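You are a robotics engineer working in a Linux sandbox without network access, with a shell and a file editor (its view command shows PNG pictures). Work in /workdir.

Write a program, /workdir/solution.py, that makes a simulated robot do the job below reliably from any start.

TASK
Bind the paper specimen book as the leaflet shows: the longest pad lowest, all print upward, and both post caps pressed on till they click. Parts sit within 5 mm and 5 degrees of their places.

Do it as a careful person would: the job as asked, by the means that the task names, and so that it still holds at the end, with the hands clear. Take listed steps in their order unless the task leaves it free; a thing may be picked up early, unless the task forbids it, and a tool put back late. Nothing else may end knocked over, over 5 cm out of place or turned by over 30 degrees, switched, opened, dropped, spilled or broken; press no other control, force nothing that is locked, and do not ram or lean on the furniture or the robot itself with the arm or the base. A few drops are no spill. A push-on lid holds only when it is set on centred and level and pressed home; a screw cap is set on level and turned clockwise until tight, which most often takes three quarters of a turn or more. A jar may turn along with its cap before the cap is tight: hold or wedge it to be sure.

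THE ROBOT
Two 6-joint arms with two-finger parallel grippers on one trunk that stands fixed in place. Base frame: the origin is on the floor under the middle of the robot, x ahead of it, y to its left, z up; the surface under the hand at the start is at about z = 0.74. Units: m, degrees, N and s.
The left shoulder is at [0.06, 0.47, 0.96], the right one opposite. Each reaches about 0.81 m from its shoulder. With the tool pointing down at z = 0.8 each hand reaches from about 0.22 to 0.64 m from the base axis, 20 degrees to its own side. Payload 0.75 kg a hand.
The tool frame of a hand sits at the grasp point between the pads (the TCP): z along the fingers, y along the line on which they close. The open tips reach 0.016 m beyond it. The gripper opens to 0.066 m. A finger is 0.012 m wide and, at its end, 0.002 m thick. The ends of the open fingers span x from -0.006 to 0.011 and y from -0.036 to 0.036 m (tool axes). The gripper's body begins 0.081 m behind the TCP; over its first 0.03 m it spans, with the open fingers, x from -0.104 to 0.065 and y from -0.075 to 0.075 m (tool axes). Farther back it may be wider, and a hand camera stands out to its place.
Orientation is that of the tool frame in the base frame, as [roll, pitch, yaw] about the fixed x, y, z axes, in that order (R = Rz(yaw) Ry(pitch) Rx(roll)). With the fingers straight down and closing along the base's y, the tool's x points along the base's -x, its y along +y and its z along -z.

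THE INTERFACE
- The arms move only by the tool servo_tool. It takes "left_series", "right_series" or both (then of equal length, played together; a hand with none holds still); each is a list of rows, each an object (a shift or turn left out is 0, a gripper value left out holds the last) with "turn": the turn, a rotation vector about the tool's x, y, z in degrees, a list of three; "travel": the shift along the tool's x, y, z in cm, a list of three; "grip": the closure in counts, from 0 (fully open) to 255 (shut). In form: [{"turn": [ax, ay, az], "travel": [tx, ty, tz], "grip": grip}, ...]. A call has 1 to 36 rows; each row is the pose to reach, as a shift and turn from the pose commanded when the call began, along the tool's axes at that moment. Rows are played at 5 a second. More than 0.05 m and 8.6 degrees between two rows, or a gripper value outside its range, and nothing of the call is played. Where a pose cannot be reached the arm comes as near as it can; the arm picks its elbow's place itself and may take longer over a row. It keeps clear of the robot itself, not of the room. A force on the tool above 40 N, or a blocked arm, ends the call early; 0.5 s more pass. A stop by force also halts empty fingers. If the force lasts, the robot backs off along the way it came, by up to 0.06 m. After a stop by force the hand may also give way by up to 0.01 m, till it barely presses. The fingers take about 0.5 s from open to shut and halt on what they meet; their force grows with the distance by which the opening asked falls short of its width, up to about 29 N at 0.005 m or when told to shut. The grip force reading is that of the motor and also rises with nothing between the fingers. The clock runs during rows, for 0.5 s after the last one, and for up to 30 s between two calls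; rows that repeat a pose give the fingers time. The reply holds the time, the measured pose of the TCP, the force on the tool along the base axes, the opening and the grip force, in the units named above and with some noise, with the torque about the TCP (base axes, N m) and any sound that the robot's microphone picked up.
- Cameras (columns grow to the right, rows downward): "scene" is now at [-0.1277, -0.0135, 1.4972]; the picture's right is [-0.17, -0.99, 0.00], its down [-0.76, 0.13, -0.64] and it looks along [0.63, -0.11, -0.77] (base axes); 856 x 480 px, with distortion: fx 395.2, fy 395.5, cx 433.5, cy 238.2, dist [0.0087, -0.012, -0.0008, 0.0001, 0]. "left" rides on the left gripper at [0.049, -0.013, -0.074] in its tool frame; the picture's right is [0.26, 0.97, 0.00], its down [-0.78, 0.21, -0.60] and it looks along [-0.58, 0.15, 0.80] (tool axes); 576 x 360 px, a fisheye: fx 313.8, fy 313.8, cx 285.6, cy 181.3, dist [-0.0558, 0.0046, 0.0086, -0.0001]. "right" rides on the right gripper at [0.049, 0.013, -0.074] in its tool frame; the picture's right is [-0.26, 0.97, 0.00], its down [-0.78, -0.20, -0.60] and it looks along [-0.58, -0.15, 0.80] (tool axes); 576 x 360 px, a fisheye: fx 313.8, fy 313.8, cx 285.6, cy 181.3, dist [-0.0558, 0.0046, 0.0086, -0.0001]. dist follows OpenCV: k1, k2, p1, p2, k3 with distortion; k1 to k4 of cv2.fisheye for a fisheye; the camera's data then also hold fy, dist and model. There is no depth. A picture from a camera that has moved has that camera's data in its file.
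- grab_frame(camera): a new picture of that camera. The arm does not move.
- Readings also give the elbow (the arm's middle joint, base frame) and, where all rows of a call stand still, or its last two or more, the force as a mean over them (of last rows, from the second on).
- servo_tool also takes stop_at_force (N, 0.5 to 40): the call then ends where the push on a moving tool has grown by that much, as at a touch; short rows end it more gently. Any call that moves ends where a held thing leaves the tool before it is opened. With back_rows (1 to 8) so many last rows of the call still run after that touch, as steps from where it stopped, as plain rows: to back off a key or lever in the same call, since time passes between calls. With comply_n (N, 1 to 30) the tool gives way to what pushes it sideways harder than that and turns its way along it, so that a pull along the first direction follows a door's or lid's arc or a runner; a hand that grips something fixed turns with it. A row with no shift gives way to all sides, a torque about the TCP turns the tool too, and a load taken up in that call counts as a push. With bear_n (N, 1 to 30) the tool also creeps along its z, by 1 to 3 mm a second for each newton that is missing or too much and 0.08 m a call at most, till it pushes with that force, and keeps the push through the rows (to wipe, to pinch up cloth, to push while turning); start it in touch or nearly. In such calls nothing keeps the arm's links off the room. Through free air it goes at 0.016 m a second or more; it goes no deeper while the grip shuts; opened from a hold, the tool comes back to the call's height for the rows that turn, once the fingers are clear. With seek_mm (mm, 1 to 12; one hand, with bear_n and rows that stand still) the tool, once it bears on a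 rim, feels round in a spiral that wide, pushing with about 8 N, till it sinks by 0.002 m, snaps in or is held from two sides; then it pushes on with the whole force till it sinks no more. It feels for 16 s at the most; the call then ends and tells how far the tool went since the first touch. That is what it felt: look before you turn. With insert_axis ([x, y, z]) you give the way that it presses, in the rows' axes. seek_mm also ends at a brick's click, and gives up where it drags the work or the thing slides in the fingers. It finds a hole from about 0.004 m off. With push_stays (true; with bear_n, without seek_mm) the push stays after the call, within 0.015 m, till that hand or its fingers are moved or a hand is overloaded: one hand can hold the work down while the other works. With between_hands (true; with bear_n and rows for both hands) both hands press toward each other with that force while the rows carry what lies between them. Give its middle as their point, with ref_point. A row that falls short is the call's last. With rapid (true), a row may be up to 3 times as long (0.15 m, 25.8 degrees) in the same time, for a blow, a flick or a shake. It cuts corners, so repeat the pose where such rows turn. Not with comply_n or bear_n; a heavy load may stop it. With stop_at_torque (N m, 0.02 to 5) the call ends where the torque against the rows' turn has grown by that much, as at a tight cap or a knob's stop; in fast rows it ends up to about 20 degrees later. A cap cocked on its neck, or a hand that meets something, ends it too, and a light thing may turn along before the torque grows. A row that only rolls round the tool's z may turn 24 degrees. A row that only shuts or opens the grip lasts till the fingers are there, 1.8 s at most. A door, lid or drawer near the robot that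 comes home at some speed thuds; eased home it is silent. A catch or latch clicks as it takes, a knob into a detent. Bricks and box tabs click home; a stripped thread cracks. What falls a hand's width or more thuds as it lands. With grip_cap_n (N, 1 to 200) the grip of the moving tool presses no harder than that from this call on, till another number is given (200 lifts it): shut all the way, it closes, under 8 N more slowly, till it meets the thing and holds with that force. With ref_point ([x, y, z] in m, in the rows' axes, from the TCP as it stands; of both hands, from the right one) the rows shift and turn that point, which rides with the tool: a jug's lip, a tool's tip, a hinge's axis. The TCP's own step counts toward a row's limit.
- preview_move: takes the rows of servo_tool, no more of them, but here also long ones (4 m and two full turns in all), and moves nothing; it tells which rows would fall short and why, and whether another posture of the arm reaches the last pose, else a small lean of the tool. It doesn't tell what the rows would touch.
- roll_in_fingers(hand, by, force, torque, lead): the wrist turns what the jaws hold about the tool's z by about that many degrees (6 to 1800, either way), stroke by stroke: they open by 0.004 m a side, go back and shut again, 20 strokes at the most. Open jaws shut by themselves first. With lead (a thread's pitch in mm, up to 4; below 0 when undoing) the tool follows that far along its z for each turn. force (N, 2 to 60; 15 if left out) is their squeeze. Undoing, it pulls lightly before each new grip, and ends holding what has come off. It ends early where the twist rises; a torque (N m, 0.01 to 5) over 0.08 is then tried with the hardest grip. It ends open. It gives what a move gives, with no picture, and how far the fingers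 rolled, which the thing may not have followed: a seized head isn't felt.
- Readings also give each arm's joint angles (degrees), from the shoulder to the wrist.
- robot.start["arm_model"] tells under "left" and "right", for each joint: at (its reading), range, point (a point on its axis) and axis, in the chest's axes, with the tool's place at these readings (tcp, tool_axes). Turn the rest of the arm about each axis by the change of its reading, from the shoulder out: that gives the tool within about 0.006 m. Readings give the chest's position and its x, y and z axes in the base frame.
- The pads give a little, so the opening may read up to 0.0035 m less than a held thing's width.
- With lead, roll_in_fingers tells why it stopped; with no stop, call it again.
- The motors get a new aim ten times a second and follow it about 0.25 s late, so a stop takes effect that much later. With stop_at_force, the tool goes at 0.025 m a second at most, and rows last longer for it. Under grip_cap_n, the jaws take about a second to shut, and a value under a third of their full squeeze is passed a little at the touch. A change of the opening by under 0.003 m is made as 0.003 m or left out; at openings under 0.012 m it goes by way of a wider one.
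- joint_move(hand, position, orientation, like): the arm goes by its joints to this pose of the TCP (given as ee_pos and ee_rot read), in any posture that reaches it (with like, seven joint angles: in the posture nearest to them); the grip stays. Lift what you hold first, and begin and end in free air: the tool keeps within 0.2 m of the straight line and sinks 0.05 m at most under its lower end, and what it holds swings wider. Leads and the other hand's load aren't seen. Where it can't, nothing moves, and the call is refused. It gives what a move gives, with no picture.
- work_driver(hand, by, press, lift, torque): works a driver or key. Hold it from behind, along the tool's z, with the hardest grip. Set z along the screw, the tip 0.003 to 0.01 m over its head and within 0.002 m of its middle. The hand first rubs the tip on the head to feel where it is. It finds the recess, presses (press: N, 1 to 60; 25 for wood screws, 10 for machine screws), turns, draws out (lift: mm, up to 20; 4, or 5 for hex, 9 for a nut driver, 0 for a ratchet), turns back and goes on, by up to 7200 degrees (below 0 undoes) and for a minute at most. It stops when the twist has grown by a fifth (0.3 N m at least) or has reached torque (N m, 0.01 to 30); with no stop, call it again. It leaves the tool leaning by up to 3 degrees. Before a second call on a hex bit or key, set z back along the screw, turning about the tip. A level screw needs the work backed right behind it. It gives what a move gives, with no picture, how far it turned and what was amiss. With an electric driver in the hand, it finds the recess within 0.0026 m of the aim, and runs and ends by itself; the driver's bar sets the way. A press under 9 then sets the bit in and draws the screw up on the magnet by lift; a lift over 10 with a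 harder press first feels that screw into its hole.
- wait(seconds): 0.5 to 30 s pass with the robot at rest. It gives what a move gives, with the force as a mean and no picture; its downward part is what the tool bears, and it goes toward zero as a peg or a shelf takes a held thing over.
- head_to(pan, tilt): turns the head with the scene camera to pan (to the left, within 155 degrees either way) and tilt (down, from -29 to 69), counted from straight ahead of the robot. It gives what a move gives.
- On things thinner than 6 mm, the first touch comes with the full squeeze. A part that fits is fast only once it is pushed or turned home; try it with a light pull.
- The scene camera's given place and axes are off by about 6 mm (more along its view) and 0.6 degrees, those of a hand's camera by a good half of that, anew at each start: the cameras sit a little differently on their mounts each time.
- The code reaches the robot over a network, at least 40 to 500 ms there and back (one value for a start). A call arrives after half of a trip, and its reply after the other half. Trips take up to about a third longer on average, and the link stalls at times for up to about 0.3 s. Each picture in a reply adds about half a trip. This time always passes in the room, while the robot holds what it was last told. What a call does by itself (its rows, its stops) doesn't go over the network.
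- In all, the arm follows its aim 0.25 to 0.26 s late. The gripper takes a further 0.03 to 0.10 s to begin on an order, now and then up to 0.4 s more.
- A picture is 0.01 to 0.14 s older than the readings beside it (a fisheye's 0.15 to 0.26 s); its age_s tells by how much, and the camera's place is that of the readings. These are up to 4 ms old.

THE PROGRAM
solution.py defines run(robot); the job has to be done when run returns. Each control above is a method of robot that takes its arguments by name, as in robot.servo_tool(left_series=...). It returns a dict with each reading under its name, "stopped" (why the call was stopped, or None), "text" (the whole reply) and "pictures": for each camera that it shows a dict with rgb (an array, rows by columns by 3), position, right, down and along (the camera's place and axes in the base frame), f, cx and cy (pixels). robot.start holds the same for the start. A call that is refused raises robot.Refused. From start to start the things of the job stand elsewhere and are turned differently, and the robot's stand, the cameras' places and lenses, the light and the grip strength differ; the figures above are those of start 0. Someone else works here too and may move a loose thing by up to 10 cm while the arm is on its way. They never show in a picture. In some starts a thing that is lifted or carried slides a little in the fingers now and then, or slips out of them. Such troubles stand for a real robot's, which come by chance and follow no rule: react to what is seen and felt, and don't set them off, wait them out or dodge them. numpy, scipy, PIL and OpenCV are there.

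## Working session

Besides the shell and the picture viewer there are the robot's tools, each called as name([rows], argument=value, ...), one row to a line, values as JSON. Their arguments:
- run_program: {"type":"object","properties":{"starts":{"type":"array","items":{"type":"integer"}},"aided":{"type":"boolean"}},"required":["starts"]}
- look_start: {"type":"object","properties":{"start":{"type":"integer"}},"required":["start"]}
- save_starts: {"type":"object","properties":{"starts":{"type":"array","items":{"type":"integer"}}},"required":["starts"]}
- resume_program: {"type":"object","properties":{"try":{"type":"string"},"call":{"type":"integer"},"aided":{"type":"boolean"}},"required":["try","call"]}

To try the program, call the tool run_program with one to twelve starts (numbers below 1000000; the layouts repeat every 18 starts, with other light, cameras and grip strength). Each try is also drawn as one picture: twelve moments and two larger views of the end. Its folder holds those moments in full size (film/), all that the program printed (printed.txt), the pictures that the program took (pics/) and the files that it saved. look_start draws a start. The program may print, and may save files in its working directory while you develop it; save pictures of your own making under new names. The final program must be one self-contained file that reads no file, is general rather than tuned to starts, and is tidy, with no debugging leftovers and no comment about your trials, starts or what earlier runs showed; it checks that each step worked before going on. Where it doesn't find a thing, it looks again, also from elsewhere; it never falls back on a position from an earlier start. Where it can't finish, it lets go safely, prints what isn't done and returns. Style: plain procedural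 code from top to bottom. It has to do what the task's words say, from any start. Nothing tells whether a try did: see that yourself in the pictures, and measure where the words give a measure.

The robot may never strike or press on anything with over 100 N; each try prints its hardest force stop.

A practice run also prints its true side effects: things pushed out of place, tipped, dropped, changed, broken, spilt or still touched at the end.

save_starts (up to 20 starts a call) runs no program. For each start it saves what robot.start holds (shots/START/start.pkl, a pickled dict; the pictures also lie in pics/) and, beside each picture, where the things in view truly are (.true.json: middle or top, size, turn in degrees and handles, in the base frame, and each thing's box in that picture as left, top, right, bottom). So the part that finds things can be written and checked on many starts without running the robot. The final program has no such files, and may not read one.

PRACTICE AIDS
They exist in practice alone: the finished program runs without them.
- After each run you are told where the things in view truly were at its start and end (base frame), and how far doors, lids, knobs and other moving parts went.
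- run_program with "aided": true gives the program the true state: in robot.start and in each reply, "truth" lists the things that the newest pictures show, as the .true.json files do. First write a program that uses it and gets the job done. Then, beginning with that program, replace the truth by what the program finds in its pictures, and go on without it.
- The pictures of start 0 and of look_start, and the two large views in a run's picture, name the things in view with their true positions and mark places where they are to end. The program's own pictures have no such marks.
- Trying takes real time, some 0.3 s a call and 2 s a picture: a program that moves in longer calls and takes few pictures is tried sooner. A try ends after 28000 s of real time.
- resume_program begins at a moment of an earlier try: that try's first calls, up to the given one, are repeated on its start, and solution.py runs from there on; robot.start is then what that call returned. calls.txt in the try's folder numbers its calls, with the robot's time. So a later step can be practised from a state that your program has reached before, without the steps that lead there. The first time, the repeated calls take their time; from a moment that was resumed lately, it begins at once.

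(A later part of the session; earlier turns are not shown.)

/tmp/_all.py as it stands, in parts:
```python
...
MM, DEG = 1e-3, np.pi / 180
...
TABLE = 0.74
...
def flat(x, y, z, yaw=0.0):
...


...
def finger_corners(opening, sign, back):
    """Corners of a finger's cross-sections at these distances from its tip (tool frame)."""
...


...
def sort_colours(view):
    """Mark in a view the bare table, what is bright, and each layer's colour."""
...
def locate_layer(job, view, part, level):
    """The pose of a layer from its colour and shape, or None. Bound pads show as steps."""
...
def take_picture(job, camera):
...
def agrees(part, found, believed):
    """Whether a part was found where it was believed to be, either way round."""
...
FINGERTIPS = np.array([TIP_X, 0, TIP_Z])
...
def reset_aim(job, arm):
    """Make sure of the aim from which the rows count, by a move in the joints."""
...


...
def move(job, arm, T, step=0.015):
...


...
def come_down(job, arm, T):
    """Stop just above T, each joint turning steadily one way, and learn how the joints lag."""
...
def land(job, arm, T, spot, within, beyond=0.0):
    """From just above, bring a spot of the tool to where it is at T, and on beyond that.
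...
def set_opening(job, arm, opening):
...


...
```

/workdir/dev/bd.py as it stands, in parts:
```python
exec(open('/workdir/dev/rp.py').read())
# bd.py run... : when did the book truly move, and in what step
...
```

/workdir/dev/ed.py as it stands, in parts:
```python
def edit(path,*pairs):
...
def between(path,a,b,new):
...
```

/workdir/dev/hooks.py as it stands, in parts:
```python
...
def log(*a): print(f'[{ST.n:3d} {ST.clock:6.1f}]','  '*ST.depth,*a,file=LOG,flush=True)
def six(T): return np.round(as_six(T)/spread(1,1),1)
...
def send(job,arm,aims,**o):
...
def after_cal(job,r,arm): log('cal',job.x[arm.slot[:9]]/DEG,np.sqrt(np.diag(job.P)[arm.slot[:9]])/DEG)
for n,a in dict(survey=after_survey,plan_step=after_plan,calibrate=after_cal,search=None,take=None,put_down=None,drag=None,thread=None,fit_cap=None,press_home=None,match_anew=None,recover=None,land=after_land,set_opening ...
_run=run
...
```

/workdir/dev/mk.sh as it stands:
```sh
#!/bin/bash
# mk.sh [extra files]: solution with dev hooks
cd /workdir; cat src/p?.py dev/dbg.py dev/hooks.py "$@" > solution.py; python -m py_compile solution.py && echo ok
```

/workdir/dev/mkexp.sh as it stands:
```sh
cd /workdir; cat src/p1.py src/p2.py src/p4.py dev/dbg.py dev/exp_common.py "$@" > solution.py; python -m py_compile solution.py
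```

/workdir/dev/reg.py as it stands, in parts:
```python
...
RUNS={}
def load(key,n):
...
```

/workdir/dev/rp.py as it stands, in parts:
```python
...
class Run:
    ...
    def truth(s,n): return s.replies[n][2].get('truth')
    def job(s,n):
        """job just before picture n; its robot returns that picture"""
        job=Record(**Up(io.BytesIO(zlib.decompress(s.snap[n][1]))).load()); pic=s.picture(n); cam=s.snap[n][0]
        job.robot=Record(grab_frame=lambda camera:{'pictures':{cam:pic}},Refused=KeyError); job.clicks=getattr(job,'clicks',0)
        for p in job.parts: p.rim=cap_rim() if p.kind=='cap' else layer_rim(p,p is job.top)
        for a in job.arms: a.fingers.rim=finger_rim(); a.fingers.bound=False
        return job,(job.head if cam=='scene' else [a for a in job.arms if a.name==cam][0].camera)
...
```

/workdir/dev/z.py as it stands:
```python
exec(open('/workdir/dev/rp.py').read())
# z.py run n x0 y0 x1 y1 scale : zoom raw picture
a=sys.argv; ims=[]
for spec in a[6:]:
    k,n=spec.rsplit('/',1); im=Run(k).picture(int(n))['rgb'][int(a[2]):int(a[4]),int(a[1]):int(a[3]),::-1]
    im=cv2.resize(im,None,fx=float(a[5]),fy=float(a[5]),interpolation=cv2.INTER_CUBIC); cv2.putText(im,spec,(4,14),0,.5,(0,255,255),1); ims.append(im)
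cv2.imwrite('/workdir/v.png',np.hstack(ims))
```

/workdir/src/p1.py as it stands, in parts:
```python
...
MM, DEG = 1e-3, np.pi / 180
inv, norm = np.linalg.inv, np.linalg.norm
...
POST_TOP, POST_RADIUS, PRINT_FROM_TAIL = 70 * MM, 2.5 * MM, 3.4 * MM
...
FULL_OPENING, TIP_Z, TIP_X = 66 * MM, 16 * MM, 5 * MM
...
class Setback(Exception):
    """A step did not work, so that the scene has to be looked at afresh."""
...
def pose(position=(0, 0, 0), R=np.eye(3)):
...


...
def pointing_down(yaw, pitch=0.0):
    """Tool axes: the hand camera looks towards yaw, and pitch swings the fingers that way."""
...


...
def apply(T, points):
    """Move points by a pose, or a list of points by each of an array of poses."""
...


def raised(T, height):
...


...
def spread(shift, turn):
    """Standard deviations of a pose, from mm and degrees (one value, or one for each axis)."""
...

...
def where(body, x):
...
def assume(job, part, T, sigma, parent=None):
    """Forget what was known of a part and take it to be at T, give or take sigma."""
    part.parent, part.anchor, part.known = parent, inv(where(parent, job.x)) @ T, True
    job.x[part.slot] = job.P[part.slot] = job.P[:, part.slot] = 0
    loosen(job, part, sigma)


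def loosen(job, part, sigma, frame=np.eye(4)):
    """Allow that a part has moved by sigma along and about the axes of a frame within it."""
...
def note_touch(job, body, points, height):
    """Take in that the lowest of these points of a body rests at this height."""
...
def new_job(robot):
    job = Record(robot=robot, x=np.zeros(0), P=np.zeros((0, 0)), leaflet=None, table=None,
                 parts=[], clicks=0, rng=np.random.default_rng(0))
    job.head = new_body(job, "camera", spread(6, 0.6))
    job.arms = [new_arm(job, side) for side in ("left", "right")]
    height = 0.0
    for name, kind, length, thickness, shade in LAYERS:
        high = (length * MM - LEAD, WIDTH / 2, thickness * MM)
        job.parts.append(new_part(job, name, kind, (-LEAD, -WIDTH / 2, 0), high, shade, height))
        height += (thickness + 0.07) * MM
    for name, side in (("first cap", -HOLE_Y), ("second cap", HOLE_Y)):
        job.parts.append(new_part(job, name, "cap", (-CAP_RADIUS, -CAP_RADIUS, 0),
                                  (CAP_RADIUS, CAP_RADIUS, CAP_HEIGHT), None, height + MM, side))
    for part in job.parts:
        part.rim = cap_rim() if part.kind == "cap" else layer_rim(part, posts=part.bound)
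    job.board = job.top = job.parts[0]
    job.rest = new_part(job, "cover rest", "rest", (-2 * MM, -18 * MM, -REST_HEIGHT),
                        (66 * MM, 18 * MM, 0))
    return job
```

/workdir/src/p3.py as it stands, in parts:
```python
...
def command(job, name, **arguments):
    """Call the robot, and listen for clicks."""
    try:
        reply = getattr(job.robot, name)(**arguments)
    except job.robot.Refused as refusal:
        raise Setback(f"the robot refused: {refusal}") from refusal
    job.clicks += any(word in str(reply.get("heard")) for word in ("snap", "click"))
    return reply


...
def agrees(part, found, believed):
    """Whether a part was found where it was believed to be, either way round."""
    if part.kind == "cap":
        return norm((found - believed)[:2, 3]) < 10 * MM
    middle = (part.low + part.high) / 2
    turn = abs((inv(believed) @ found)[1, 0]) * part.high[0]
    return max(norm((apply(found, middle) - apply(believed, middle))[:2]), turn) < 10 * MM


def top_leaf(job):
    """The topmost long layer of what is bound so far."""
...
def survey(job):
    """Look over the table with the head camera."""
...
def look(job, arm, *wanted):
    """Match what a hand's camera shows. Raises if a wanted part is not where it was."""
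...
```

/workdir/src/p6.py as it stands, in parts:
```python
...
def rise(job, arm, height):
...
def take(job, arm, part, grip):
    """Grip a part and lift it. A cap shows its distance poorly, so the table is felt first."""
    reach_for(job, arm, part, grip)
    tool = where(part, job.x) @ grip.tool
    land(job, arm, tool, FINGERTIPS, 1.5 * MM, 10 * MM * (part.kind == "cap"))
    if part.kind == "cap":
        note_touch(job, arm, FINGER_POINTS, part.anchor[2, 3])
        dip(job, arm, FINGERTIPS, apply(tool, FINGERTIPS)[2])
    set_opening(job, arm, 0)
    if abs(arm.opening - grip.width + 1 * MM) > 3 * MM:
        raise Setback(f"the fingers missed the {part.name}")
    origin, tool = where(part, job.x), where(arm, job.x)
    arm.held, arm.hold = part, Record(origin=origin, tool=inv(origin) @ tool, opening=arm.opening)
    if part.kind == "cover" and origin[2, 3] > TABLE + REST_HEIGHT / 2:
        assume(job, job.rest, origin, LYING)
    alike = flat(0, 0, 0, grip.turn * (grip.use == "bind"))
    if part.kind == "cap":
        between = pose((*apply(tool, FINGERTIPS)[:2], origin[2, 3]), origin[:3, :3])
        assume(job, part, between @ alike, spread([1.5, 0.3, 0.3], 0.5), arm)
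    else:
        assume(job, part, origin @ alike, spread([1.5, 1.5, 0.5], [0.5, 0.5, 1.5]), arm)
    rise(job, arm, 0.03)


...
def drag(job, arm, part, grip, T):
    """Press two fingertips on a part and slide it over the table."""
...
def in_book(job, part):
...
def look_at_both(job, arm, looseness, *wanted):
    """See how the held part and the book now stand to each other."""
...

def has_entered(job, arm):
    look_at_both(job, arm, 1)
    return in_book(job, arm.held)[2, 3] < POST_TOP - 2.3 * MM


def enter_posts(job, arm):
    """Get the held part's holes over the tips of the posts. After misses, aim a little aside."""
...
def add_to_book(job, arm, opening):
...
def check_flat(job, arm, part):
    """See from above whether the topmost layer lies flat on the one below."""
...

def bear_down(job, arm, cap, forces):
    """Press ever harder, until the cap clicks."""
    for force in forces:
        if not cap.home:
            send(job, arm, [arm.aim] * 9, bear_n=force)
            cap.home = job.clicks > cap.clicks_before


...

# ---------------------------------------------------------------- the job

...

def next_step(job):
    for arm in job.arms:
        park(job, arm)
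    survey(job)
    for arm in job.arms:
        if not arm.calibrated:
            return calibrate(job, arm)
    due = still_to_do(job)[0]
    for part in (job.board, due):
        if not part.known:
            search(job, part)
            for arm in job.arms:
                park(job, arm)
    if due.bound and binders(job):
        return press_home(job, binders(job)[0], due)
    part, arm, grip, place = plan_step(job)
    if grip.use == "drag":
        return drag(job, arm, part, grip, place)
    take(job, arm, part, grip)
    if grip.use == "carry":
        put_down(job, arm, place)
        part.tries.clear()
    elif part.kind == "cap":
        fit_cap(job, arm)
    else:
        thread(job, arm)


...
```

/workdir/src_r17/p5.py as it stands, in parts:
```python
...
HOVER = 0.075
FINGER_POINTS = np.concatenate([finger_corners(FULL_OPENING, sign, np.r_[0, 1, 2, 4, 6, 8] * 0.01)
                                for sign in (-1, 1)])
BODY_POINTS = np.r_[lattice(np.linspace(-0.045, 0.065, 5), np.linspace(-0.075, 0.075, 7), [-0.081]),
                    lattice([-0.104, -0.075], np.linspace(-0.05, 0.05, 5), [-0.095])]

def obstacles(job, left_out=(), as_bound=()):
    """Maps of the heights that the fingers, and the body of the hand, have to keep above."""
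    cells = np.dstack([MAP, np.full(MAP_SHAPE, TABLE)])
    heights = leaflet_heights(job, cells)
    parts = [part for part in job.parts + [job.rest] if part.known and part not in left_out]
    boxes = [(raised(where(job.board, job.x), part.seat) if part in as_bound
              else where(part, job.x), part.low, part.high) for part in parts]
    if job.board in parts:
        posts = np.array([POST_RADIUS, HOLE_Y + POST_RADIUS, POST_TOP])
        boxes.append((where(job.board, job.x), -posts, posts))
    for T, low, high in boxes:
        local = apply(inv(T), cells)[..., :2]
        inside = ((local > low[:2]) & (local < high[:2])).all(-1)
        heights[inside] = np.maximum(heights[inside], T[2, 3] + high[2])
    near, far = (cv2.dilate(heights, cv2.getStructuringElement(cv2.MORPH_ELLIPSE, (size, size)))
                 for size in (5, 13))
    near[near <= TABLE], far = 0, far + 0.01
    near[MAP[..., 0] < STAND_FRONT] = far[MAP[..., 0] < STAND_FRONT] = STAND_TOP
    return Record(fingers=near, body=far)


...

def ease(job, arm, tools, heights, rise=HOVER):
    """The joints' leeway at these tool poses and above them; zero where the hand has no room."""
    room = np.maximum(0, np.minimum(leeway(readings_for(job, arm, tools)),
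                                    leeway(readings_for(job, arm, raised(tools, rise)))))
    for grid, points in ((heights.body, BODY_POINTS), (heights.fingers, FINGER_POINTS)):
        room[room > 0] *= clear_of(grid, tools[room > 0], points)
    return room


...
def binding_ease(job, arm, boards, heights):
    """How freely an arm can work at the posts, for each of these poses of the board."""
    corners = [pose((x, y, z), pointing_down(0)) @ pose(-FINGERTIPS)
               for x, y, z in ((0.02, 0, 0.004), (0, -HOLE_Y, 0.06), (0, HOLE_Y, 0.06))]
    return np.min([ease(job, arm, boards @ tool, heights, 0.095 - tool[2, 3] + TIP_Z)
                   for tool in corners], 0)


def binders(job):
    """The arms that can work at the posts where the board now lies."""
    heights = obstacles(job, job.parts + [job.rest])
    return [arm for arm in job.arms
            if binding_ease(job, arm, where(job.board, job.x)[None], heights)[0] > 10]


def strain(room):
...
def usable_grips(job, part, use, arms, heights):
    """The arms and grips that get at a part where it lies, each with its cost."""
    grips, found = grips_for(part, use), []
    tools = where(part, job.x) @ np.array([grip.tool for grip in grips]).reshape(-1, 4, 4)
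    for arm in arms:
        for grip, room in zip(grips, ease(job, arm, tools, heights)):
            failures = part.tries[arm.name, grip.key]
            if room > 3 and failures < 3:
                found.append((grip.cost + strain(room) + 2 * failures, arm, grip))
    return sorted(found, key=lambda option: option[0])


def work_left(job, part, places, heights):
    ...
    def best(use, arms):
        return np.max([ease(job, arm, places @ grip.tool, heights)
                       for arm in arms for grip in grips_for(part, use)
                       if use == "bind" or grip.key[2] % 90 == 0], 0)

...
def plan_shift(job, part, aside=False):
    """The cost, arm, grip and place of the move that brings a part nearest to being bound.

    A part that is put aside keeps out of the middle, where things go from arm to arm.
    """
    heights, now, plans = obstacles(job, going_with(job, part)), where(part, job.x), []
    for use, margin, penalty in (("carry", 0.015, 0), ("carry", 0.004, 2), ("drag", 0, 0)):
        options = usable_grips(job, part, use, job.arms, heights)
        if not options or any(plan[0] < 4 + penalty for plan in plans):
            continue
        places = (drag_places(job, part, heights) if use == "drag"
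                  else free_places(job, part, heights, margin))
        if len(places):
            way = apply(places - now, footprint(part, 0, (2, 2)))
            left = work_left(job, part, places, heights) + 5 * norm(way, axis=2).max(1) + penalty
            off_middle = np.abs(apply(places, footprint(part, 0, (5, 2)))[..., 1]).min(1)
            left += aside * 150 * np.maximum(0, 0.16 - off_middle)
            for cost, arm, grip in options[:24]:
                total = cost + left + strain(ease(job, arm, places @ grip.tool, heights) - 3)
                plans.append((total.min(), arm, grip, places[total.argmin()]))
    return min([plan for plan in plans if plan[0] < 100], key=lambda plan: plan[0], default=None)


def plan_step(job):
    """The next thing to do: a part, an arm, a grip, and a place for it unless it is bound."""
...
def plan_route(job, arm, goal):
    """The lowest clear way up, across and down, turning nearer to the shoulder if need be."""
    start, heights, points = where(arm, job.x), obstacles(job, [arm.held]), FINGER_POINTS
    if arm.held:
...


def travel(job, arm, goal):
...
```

View /workdir/m.png

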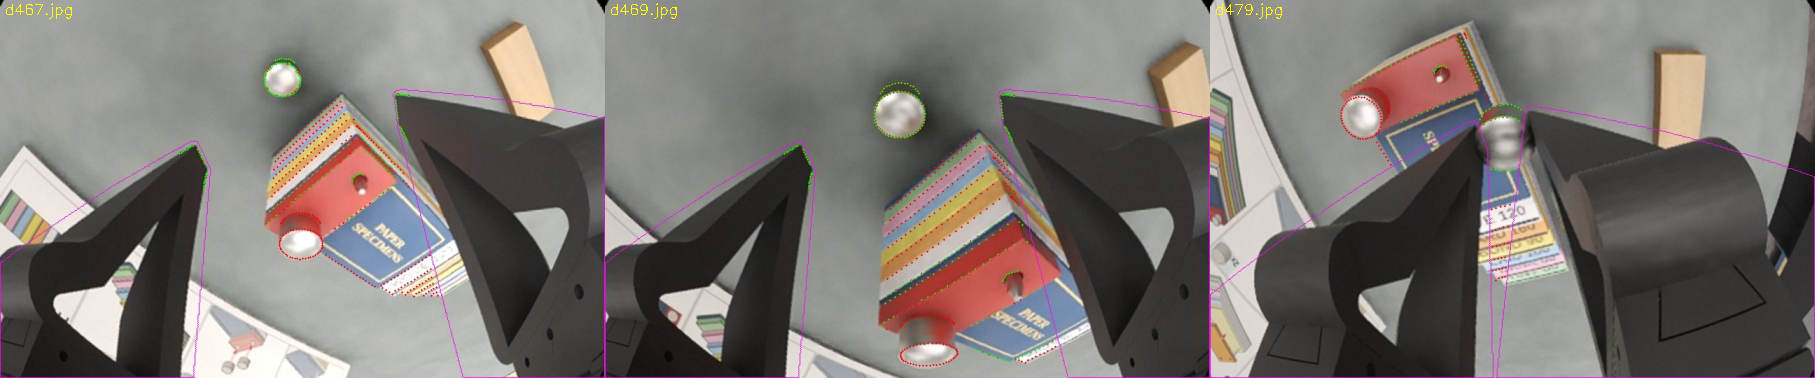

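View /workdir/runs/018_start35/film.png

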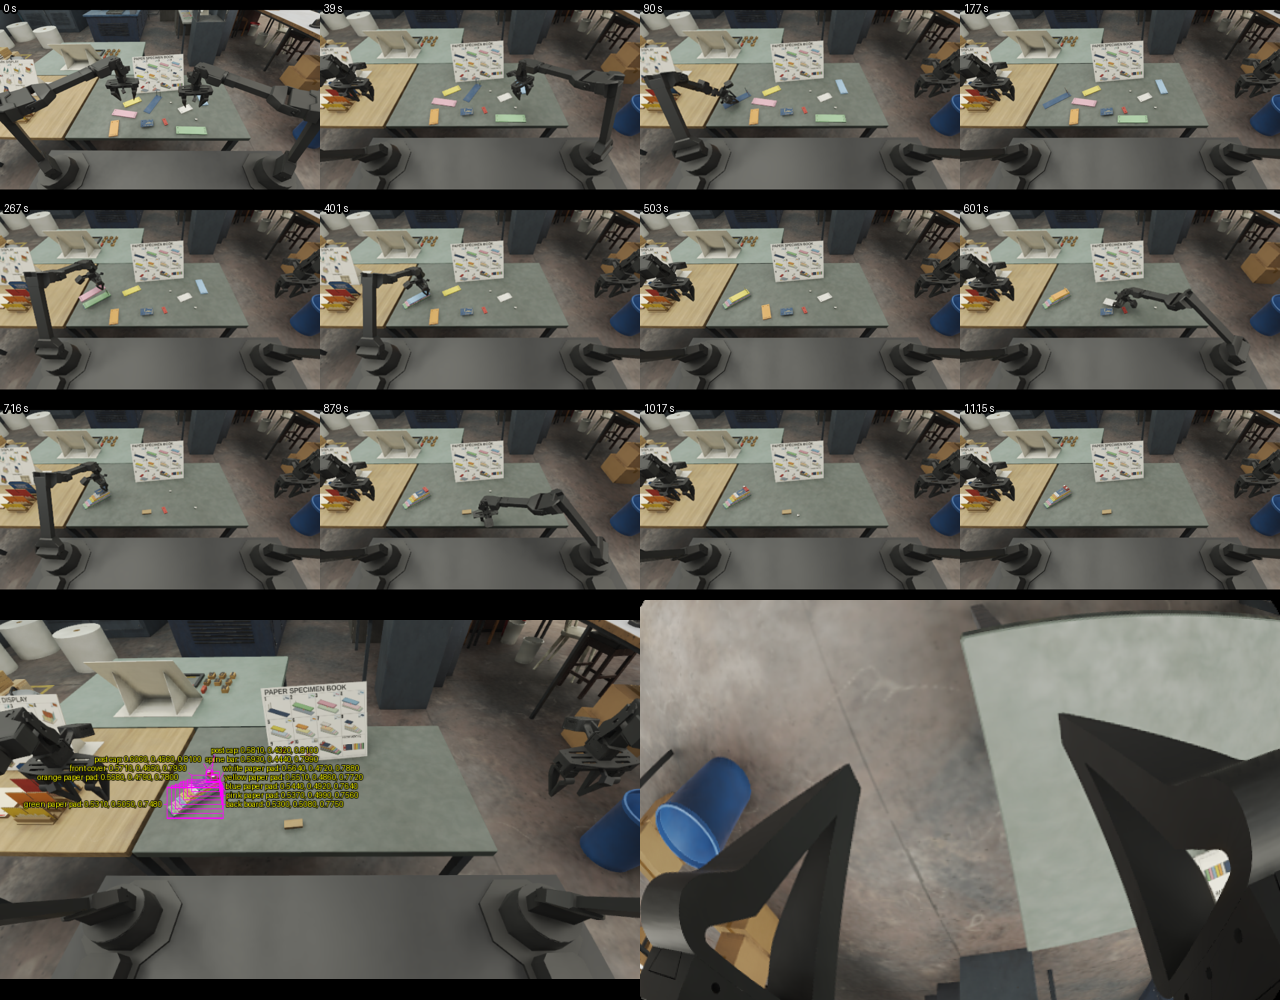

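```bash
cd /workdir; export OMP_NUM_THREADS=1 OPENBLAS_NUM_THREADS=1; python - <<'E'
exec(open('dev/ed.py').read())
edit('src/p1.py',
('''    part.parent, part.anchor, part.known = parent, inv(where(parent, job.x)) @ T, True
''','''    part.parent, part.anchor = parent, inv(where(parent, job.x)) @ T
    part.known, part.viewer = True, None
'''),
("parts=[], clicks=0, rng","parts=[], clicked=False, rng"))
edit('src/p3.py',("job.clicks += any(","job.clicked |= any("))
edit('src/p5.py',
('''FINGER_POINTS = np.concatenate([finger_corners(FULL_OPENING, sign, np.r_[0, 1, 2, 4, 6, 8] * 0.01)
                                for sign in (-1, 1)])
''',''),
('''def obstacles(job''','''def finger_points(width=FULL_OPENING):
    """Points on the fingers on their way from fully open to this width."""
    return np.concatenate([finger_corners(opening, sign, np.r_[0, 1, 2, 3.5, 5, 6.5, 8] * 0.01)
                           for opening in np.arange(FULL_OPENING, width - MM, -0.014)
                           for sign in (-1, 1)])


def obstacles(job'''),
('''def ease(job, arm, tools, heights, rise=HOVER):
    """The joints' leeway at these tool poses and above them; zero where the hand has no room."""
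''','''def ease(job, arm, part, tools, heights, rise=HOVER):
    """The joints' leeway at these tool poses and above them; zero where the hand has no room."""
    fingers = finger_points(min((part.high - part.low)[:2]))
'''),
("(heights.fingers, FINGER_POINTS)):","(heights.fingers, fingers)):"),
("ease(job, arm, boards @ tool, heights, 0.095 - tool[2, 3] + TIP_Z)","ease(job, arm, job.board, boards @ tool, heights, 0.095 - tool[2, 3] + TIP_Z)"),
("zip(grips, ease(job, arm, tools, heights))","zip(grips, ease(job, arm, part, tools, heights))"),
("[ease(job, arm, places @ grip.tool, heights)","[ease(job, arm, part, places @ grip.tool, heights)"),
("strain(ease(job, arm, places @ grip.tool, heights) - 3)","strain(ease(job, arm, part, places @ grip.tool, heights) - 3)"),
("obstacles(job, [arm.held]), FINGER_POINTS","obstacles(job, [arm.held]), finger_points()"))
edit('src/p6.py',
("note_touch(job, arm, FINGER_POINTS,","note_touch(job, arm, finger_points(),"),
('''def has_entered(job, arm):
    look_at_both(job, arm, 1)
    return in_book(job, arm.held)[2, 3] < POST_TOP - 2.3 * MM
''','''def view_book(job, arm):
    """Look at the book with an empty hand above its posts."""
    tool = pose((0, 0, POST_TOP + 0.03), pointing_down(0)) @ pose(-FINGERTIPS)
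    travel(job, arm, where(job.board, job.x) @ tool)
    loosen(job, job.board, spread([4, 4, 0], [0, 0, 3]))
    look(job, arm, top_leaf(job))
    job.board.viewer = arm


def has_entered(job, arm):
    look_at_both(job, arm, 1)
    return in_book(job, arm.held)[2, 3] < POST_TOP - 2.3 * MM or job.clicked
'''),
('''    part, arm, grip, place = plan_step(job)
    if grip.use == "drag":
        return drag(job, arm, part, grip, place)
''','''    part, arm, grip, place = plan_step(job)
    if grip.use == "drag":
        return drag(job, arm, part, grip, place)
    if grip.use == "bind" and job.board.viewer is not arm:
        view_book(job, arm)
'''),
('''def next_step(job):
''','''def next_step(job):
    job.clicked = False
'''))
between('src/p6.py','def bear_down','# ---------------------------------------------------------------- the job','''def bear_down(job, arm, forces):
    """Press ever harder, until a cap clicks. The book may slide under the push."""
    job.board.viewer = None
    for force in forces:
        if not job.clicked:
            send(job, arm, [arm.aim] * 9, bear_n=force)


def fit_cap(job, arm):
    """Set the held cap on its post and press it on. Once there, it is never lifted again."""
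    cap, on_post = arm.held, False
    try:
        enter_posts(job, arm)
        on_post = True
        bear_down(job, arm, (15, 22))
    finally:
        if on_post or job.clicked:
            add_to_book(job, arm, 0.03)
            cap.home = job.clicked
    rise(job, arm, 0.04)
    reset_aim(job, arm)
    set_opening(job, arm, FULL_OPENING)


def press_home(job, arm, part):
    """Press a part that sits on the posts from above, with the fingers shut."""
    view_book(job, arm)
    part.tries["press"] += 1
    spot = (0.026 * (part.kind in ("pad", "cover")), part.side, part.seat + part.high[2] + 2 * MM)
    tool = where(job.board, job.x) @ pose(spot, pointing_down(0)) @ pose(-FINGERTIPS)
    move(job, arm, raised(tool, POST_TOP + 0.03 - spot[2]))
    set_opening(job, arm, 0)
    move(job, arm, raised(tool, 0.012), 0.006)
    come_down(job, arm, tool)
    try:
        land(job, arm, tool, FINGERTIPS, 1 * MM, 5 * MM)
        if part.kind == "cap":
            bear_down(job, arm, (15, 22, 26))
    finally:
        part.home = job.clicked
    rise(job, arm, POST_TOP + 0.03 - spot[2])
    reset_aim(job, arm)
    set_opening(job, arm, FULL_OPENING)
    if part.kind != "cap":
        check_flat(job, arm, part)
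    elif not part.home:
        raise Setback(f"the {part.name} does not click")


''')
s=open('dev/rp.py').read().replace("job.clicks=getattr(job,'clicks',0)","job.clicked=False"); open('dev/rp.py','w').write(s)
s=open('dev/hooks.py').read().replace("press_home=None,","press_home=None,view_book=None,"); open('dev/hooks.py','w').write(s)
E
grep -n "FINGER_POINTS\|clicks" src/*.py dev/*.py | head; ls dev; dev/lg.sh 017_start5 180 200;  dev/lg.sh 017_start11 380 410
```

```text
src/p3.py:178:    """Call the robot, and listen for clicks."""
src/p6.py:238:    """Press ever harder, until a cap clicks. The book may slide under the push."""
an1.py
an2.py
an3.py
an4.py
an5.py
an6.py
an7.py
an8.py
base.py
bd.py
c1.py
c2.py
c3.py
c4.py
c5.py
c6.py
c7.py
c8.py
cam.py
capv.py
col.py
crop.py
dbg.py
drops.py
dv.py
dw.py
e1.py
e2.py
e3.py
e4.py
e5.py
e6.py
ed.py
exp_common.py
flatreg.py
hooks.py
kin.py
lay.py
lg.sh
lib.py
mk.sh
mkexp.sh
mont.py
mot.py
ov0.py
reg.py
reg2.py
reg3.py
regs.py
rp.py
sb.sh
t1.py
t2.py
t3.py
t4.py
t5.py
t6.py
t7.py
t8.py
t9.py
tail.py
vis.py
x1.py
z.py
180 found back[9.9 1.9 0. ] yaw8 orang[-14.6 11. 0. ] yaw-179 white[2.2 0.8 0.1] yaw-1 front[-0.4 2.7 -2.3] yaw-1 spine[ 1.7 -0.3 -0.4] yaw180 first[-3. 3.1 0. ] yaw108 s
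180 PLAN back board right ('carry', 0.09, 180, 0) (0.559,-0.428,0.7400,133)
180 take right back board ('carry', 0.09, 180, 0)
183 look finge:9/./././. *yello:9/9/./8/9 white:9/./9/./. spine:9/9/9/./. err[3.6 0.8 0.7] yaw0 ttilt0
185 look finge:4/./././. *yello:9/8/8/./9 white:9/9/./9/. err[ 3.5 -0. 0.2] yaw0 ttilt0
190 landed [1.4 1. 3.3] rot [0.1 0.6 0.1] F [-3.9, -1.7, 0.8]
191 opening 0.0554 29.0
192 . 6 (0.535,-0.193,0.7657,102) F [1.6, 1.1, -10.5] op 0.0554 
192 put_down right (0.559,-0.428,0.7400,133)
197 landed [-0.9 0.1 0.8] rot [ 0.2 0.4 -0.1] F [-12.5, -2.8, -0.5]
198 opening 0.066 0.1
381 landed [-1.2 0.1 -4.3] rot [0.8 0.4 0.2] F [-4.9, 2.7, -3.2]
382 look *first:9/./././. spine:9/9/./9/. err[-2.2 1.9 1.5] yaw-46 ttilt1
382 held [-3.2 0. -3.2 0. -0.2 0.4] in book [ 0.1 -18.2 66.4 -0.8 0.3 -0.4]
383 . 9 (0.461,0.251,0.8032,85) F [-3.8, 2.1, 20.0] op 0.0165 {'bear_n': 15}
384 . 9 (0.462,0.251,0.8030,85) F [-8.5, 4.8, 25.1] op 0.0165 {'bear_n': 22}
385 . 9 (0.467,0.249,0.8027,85) F [-10.3, 4.7, 34.9] op 0.0165 {'bear_n': 30}
386 TEXT 
386 opening 0.0304 0.0
389 opening 0.066 0.1
391 found back[1.5 4.4 0. ] yaw0 secon[-3.1 1.3 0. ] yaw-54
391 press_home left first cap
394 look finge:9/./././. *spine:6/9/9/9/. front:9/./9/./. white:./9/9/./. err[-2.3 1.9 0.4] yaw-180 ttilt0
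395 opening 0.0 15.8
400 landed [ 0.6 -0.4 -0.6] rot [0.2 0.2 0.1] F [0.4, 0.8, 4.0]
401 . 9 (0.470,0.251,0.8163,84) F [-1.5, 1.3, 17.7] op 0.0 {'bear_n': 15}
402 TEXT heard: snap
402 . 9 (0.472,0.250,0.8156,84) F [-4.0, 2.9, 25.7] op 0.0 {'bear_n': 22}
405 opening 0.066 0.2
407 found back[-6.8 5.2 0. ] yaw1 secon[-3.3 1.2 0. ] yaw-54
407 PLAN second cap left ('bind', 0, 210, 0) None
407 take left second cap ('bind', 0, 210, 0)
410 look finge:9/./././. *secon:8/./././. err[-1.6 -0.4 0. ] yaw-54 ttilt0
```

```bash
cd /workdir; export OMP_NUM_THREADS=1 OPENBLAS_NUM_THREADS=1; cat > dev/fb.py <<'E'
exec(open('/workdir/dev/reg.py').read().split("def one")[0])
# fb.py runs : survey's finding of the book against belief and truth
def one(c):
    key,n=c; job,cam=load(key,n)
    if not job.board.known: return None
    v=take_picture(job,cam); sort_colours(v); L=top_leaf(job); B=where(L,job.x); T=locate_layer(job,v,L,TABLE+L.seat)
    t=[t for t in RUNS[key].truth(n) if t['name']=='back board']
    if T is None: return key,n,L.name,None
    d=inv(B)@T; e=inv(flat(*t[0]['centre'][:2],TABLE+L.seat,t[0]['yaw']*DEG)@pose((-.09,0,0)))@T if t else d*np.nan
    return key,n,L.name,agrees(L,T,B),'vs belief',six(d)[[0,1,5]],'vs truth',six(e)[[0,1,5]] if t else None
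if __name__=='__main__':
    C=[(k,n) for k in sys.argv[1:] for n,s in Run(k).snap.items() if s[0]=='scene']
    with mp.Pool(2) as P: R=[r for r in P.map(one,C,4) if r]
    print(len(R))
    for r in R:
        if not r[3]: print(*r)
E
python dev/fb.py $(cat /tmp/R17 /tmp/R18); python dev/z.py 450 130 750 330 3 17:5/180
```

```text
432
17:2 495 front cover False vs belief [ -5.2 -16.6   3.8] vs truth [ 4.9 -0.3  3.3]
17:2 560 front cover False vs belief [ -5.1 -16.4   3.6] vs truth [ 5.1 -2.5  2.4]
17:4 260 orange pad None
17:4 411 front cover False vs belief [ 10.9 -21.4   8.5] vs truth [ 6.4 -4.2  2.2]
17:5 381 orange pad None
17:12 333 front cover False vs belief [ 6.4 18.4 -6.5] vs truth [ 6.3 15.9 -5.5]
17:14 348 front cover False vs belief [11.  -8.5  3.5] vs truth [ -0.4 -10.4   1.6]
17:16 41 back board False vs belief [4.  6.6 2.3] vs truth [11.4  8.3  0.2]
17:16 438 front cover False vs belief [-5.7 13.3 -2.3] vs truth [ 7.6 11.  -1.2]
18:54 219 yellow pad False vs belief [  1.9 -12.7   7.1] vs truth [  1.  -14.    6.8]
18:23 382 front cover False vs belief [ -2.3 -15.6   5.9] vs truth [-4.6 -7.1  3.3]
18:35 461 front cover False vs belief [ -6.4 -11.6   4.7] vs truth [-7.6 -4.6  3.6]
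18:20 335 orange pad None
18:22 286 orange pad None
```

View /workdir/v.png

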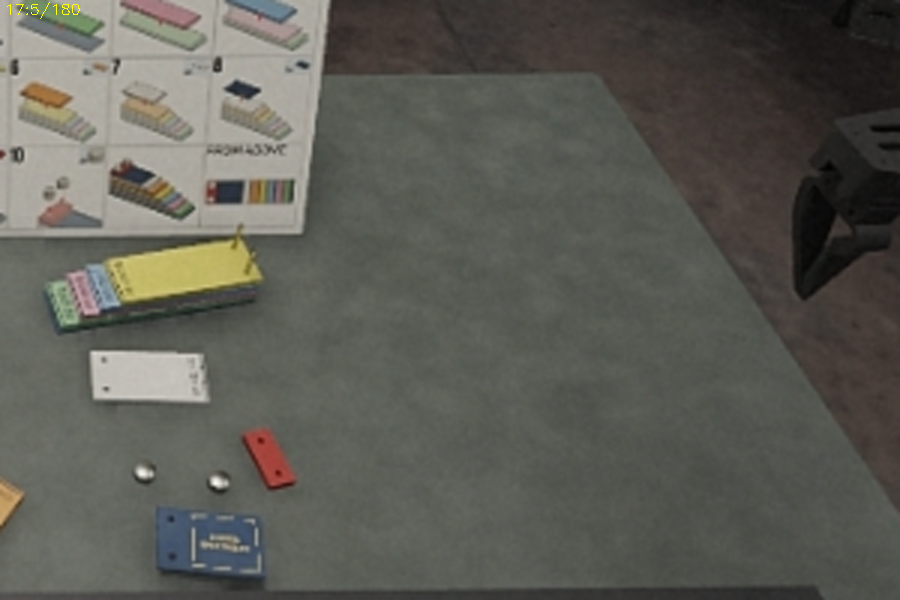

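```bash
cd /workdir; export OMP_NUM_THREADS=1 OPENBLAS_NUM_THREADS=1; python - <<'E'
exec(open('dev/ed.py').read())
edit('src/p1.py',("part.known, part.viewer = True, None","part.known, part.binder = True, None"))
edit('src/p3.py',
('''    """Whether a part was found where it was believed to be, either way round."""
''','''    """Whether a part was found where it was believed, either way round. The book shows roughly."""
'''),
('''    return max(norm((apply(found, middle) - apply(believed, middle))[:2]), turn) < 10 * MM
''','''    shift = norm((apply(found, middle) - apply(believed, middle))[:2])
    return max(shift, turn) < (25 if part.bound else 10) * MM
'''))
edit('src/p5.py',
('''    return [arm for arm in job.arms
            if binding_ease(''','''    return [arm for arm in job.arms if arm is job.board.binder
            or binding_ease('''))
edit('src/p6.py',
("    job.board.viewer = arm\n","    job.board.binder = arm\n"),
('''    """Press ever harder, until a cap clicks. The book may slide under the push."""
    job.board.viewer = None
''','''    """Press ever harder, until a cap clicks."""
'''),
('''    if grip.use == "bind" and job.board.viewer is not arm:''','''    if grip.use == "bind" and (job.board.binder is not arm or part.kind == "cap"):'''),
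('''    """Look at the book with an empty hand above its posts."""''','''    """Look at the book with an empty hand above its posts, for it may have slid."""'''))
s=open('dev/rp.py').read().replace("job.clicked=False","job.clicked=False; job.board.binder=getattr(job.board,'binder',None)"); open('dev/rp.py','w').write(s)
E
cat > dev/pl.py <<'E'
exec(open('/workdir/dev/reg.py').read().split("def one")[0])
# pl.py runs : replay survey + plan at every scene picture, compare with the logged plan
def one(c):
    key,n,old=c; job,cam=load(key,n); t=time.process_time()
    try: survey(job); p=plan_step(job); new=f'{p[0].name} {p[1].name} {p[2].use}'
    except Setback as e: new='SETBACK '+str(e)
    return key,n,old,new,time.process_time()-t
if __name__=='__main__':
    C=[]
    for k in sys.argv[1:]:
        for l in open(Run(k).dir+'/log.txt'):
            m=re.match(r"\[ *(\d+) .*PLAN (.*) \('(\w+)'",l)
            if m and Run.__name__ and True: C.append((k,int(m.group(1)),m.group(2)+' '+m.group(3)))
    S={k:Run(k).snap for k in sys.argv[1:]}; C=[c for c in C if c[1] in S[c[0]] and S[c[0]][c[1]][0]=='scene']
    with mp.Pool(2) as P: R=P.map(one,C,2)
    print(len(R),'time',np.percentile([r[4] for r in R],[50,90,100]))
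    for r in R:
        if r[2]!=r[3]: print(*r[:4],sep=' | ')
E
time python dev/pl.py $(cat /tmp/R17 /tmp/R18)
```

```text
408 time [1.81 2.82 4.65]
17:5 | 180 | back board right carry | orange pad right carry
17:10 | 221 | front cover left carry | front cover left bind
17:15 | 20 | green pad right carry | front cover left carry
real	6m29.041s
user	12m17.197s
sys	0m28.325s
```

```bash
cd /workdir; dev/mk.sh; cp -r src src_r19
```

```text
ok
```

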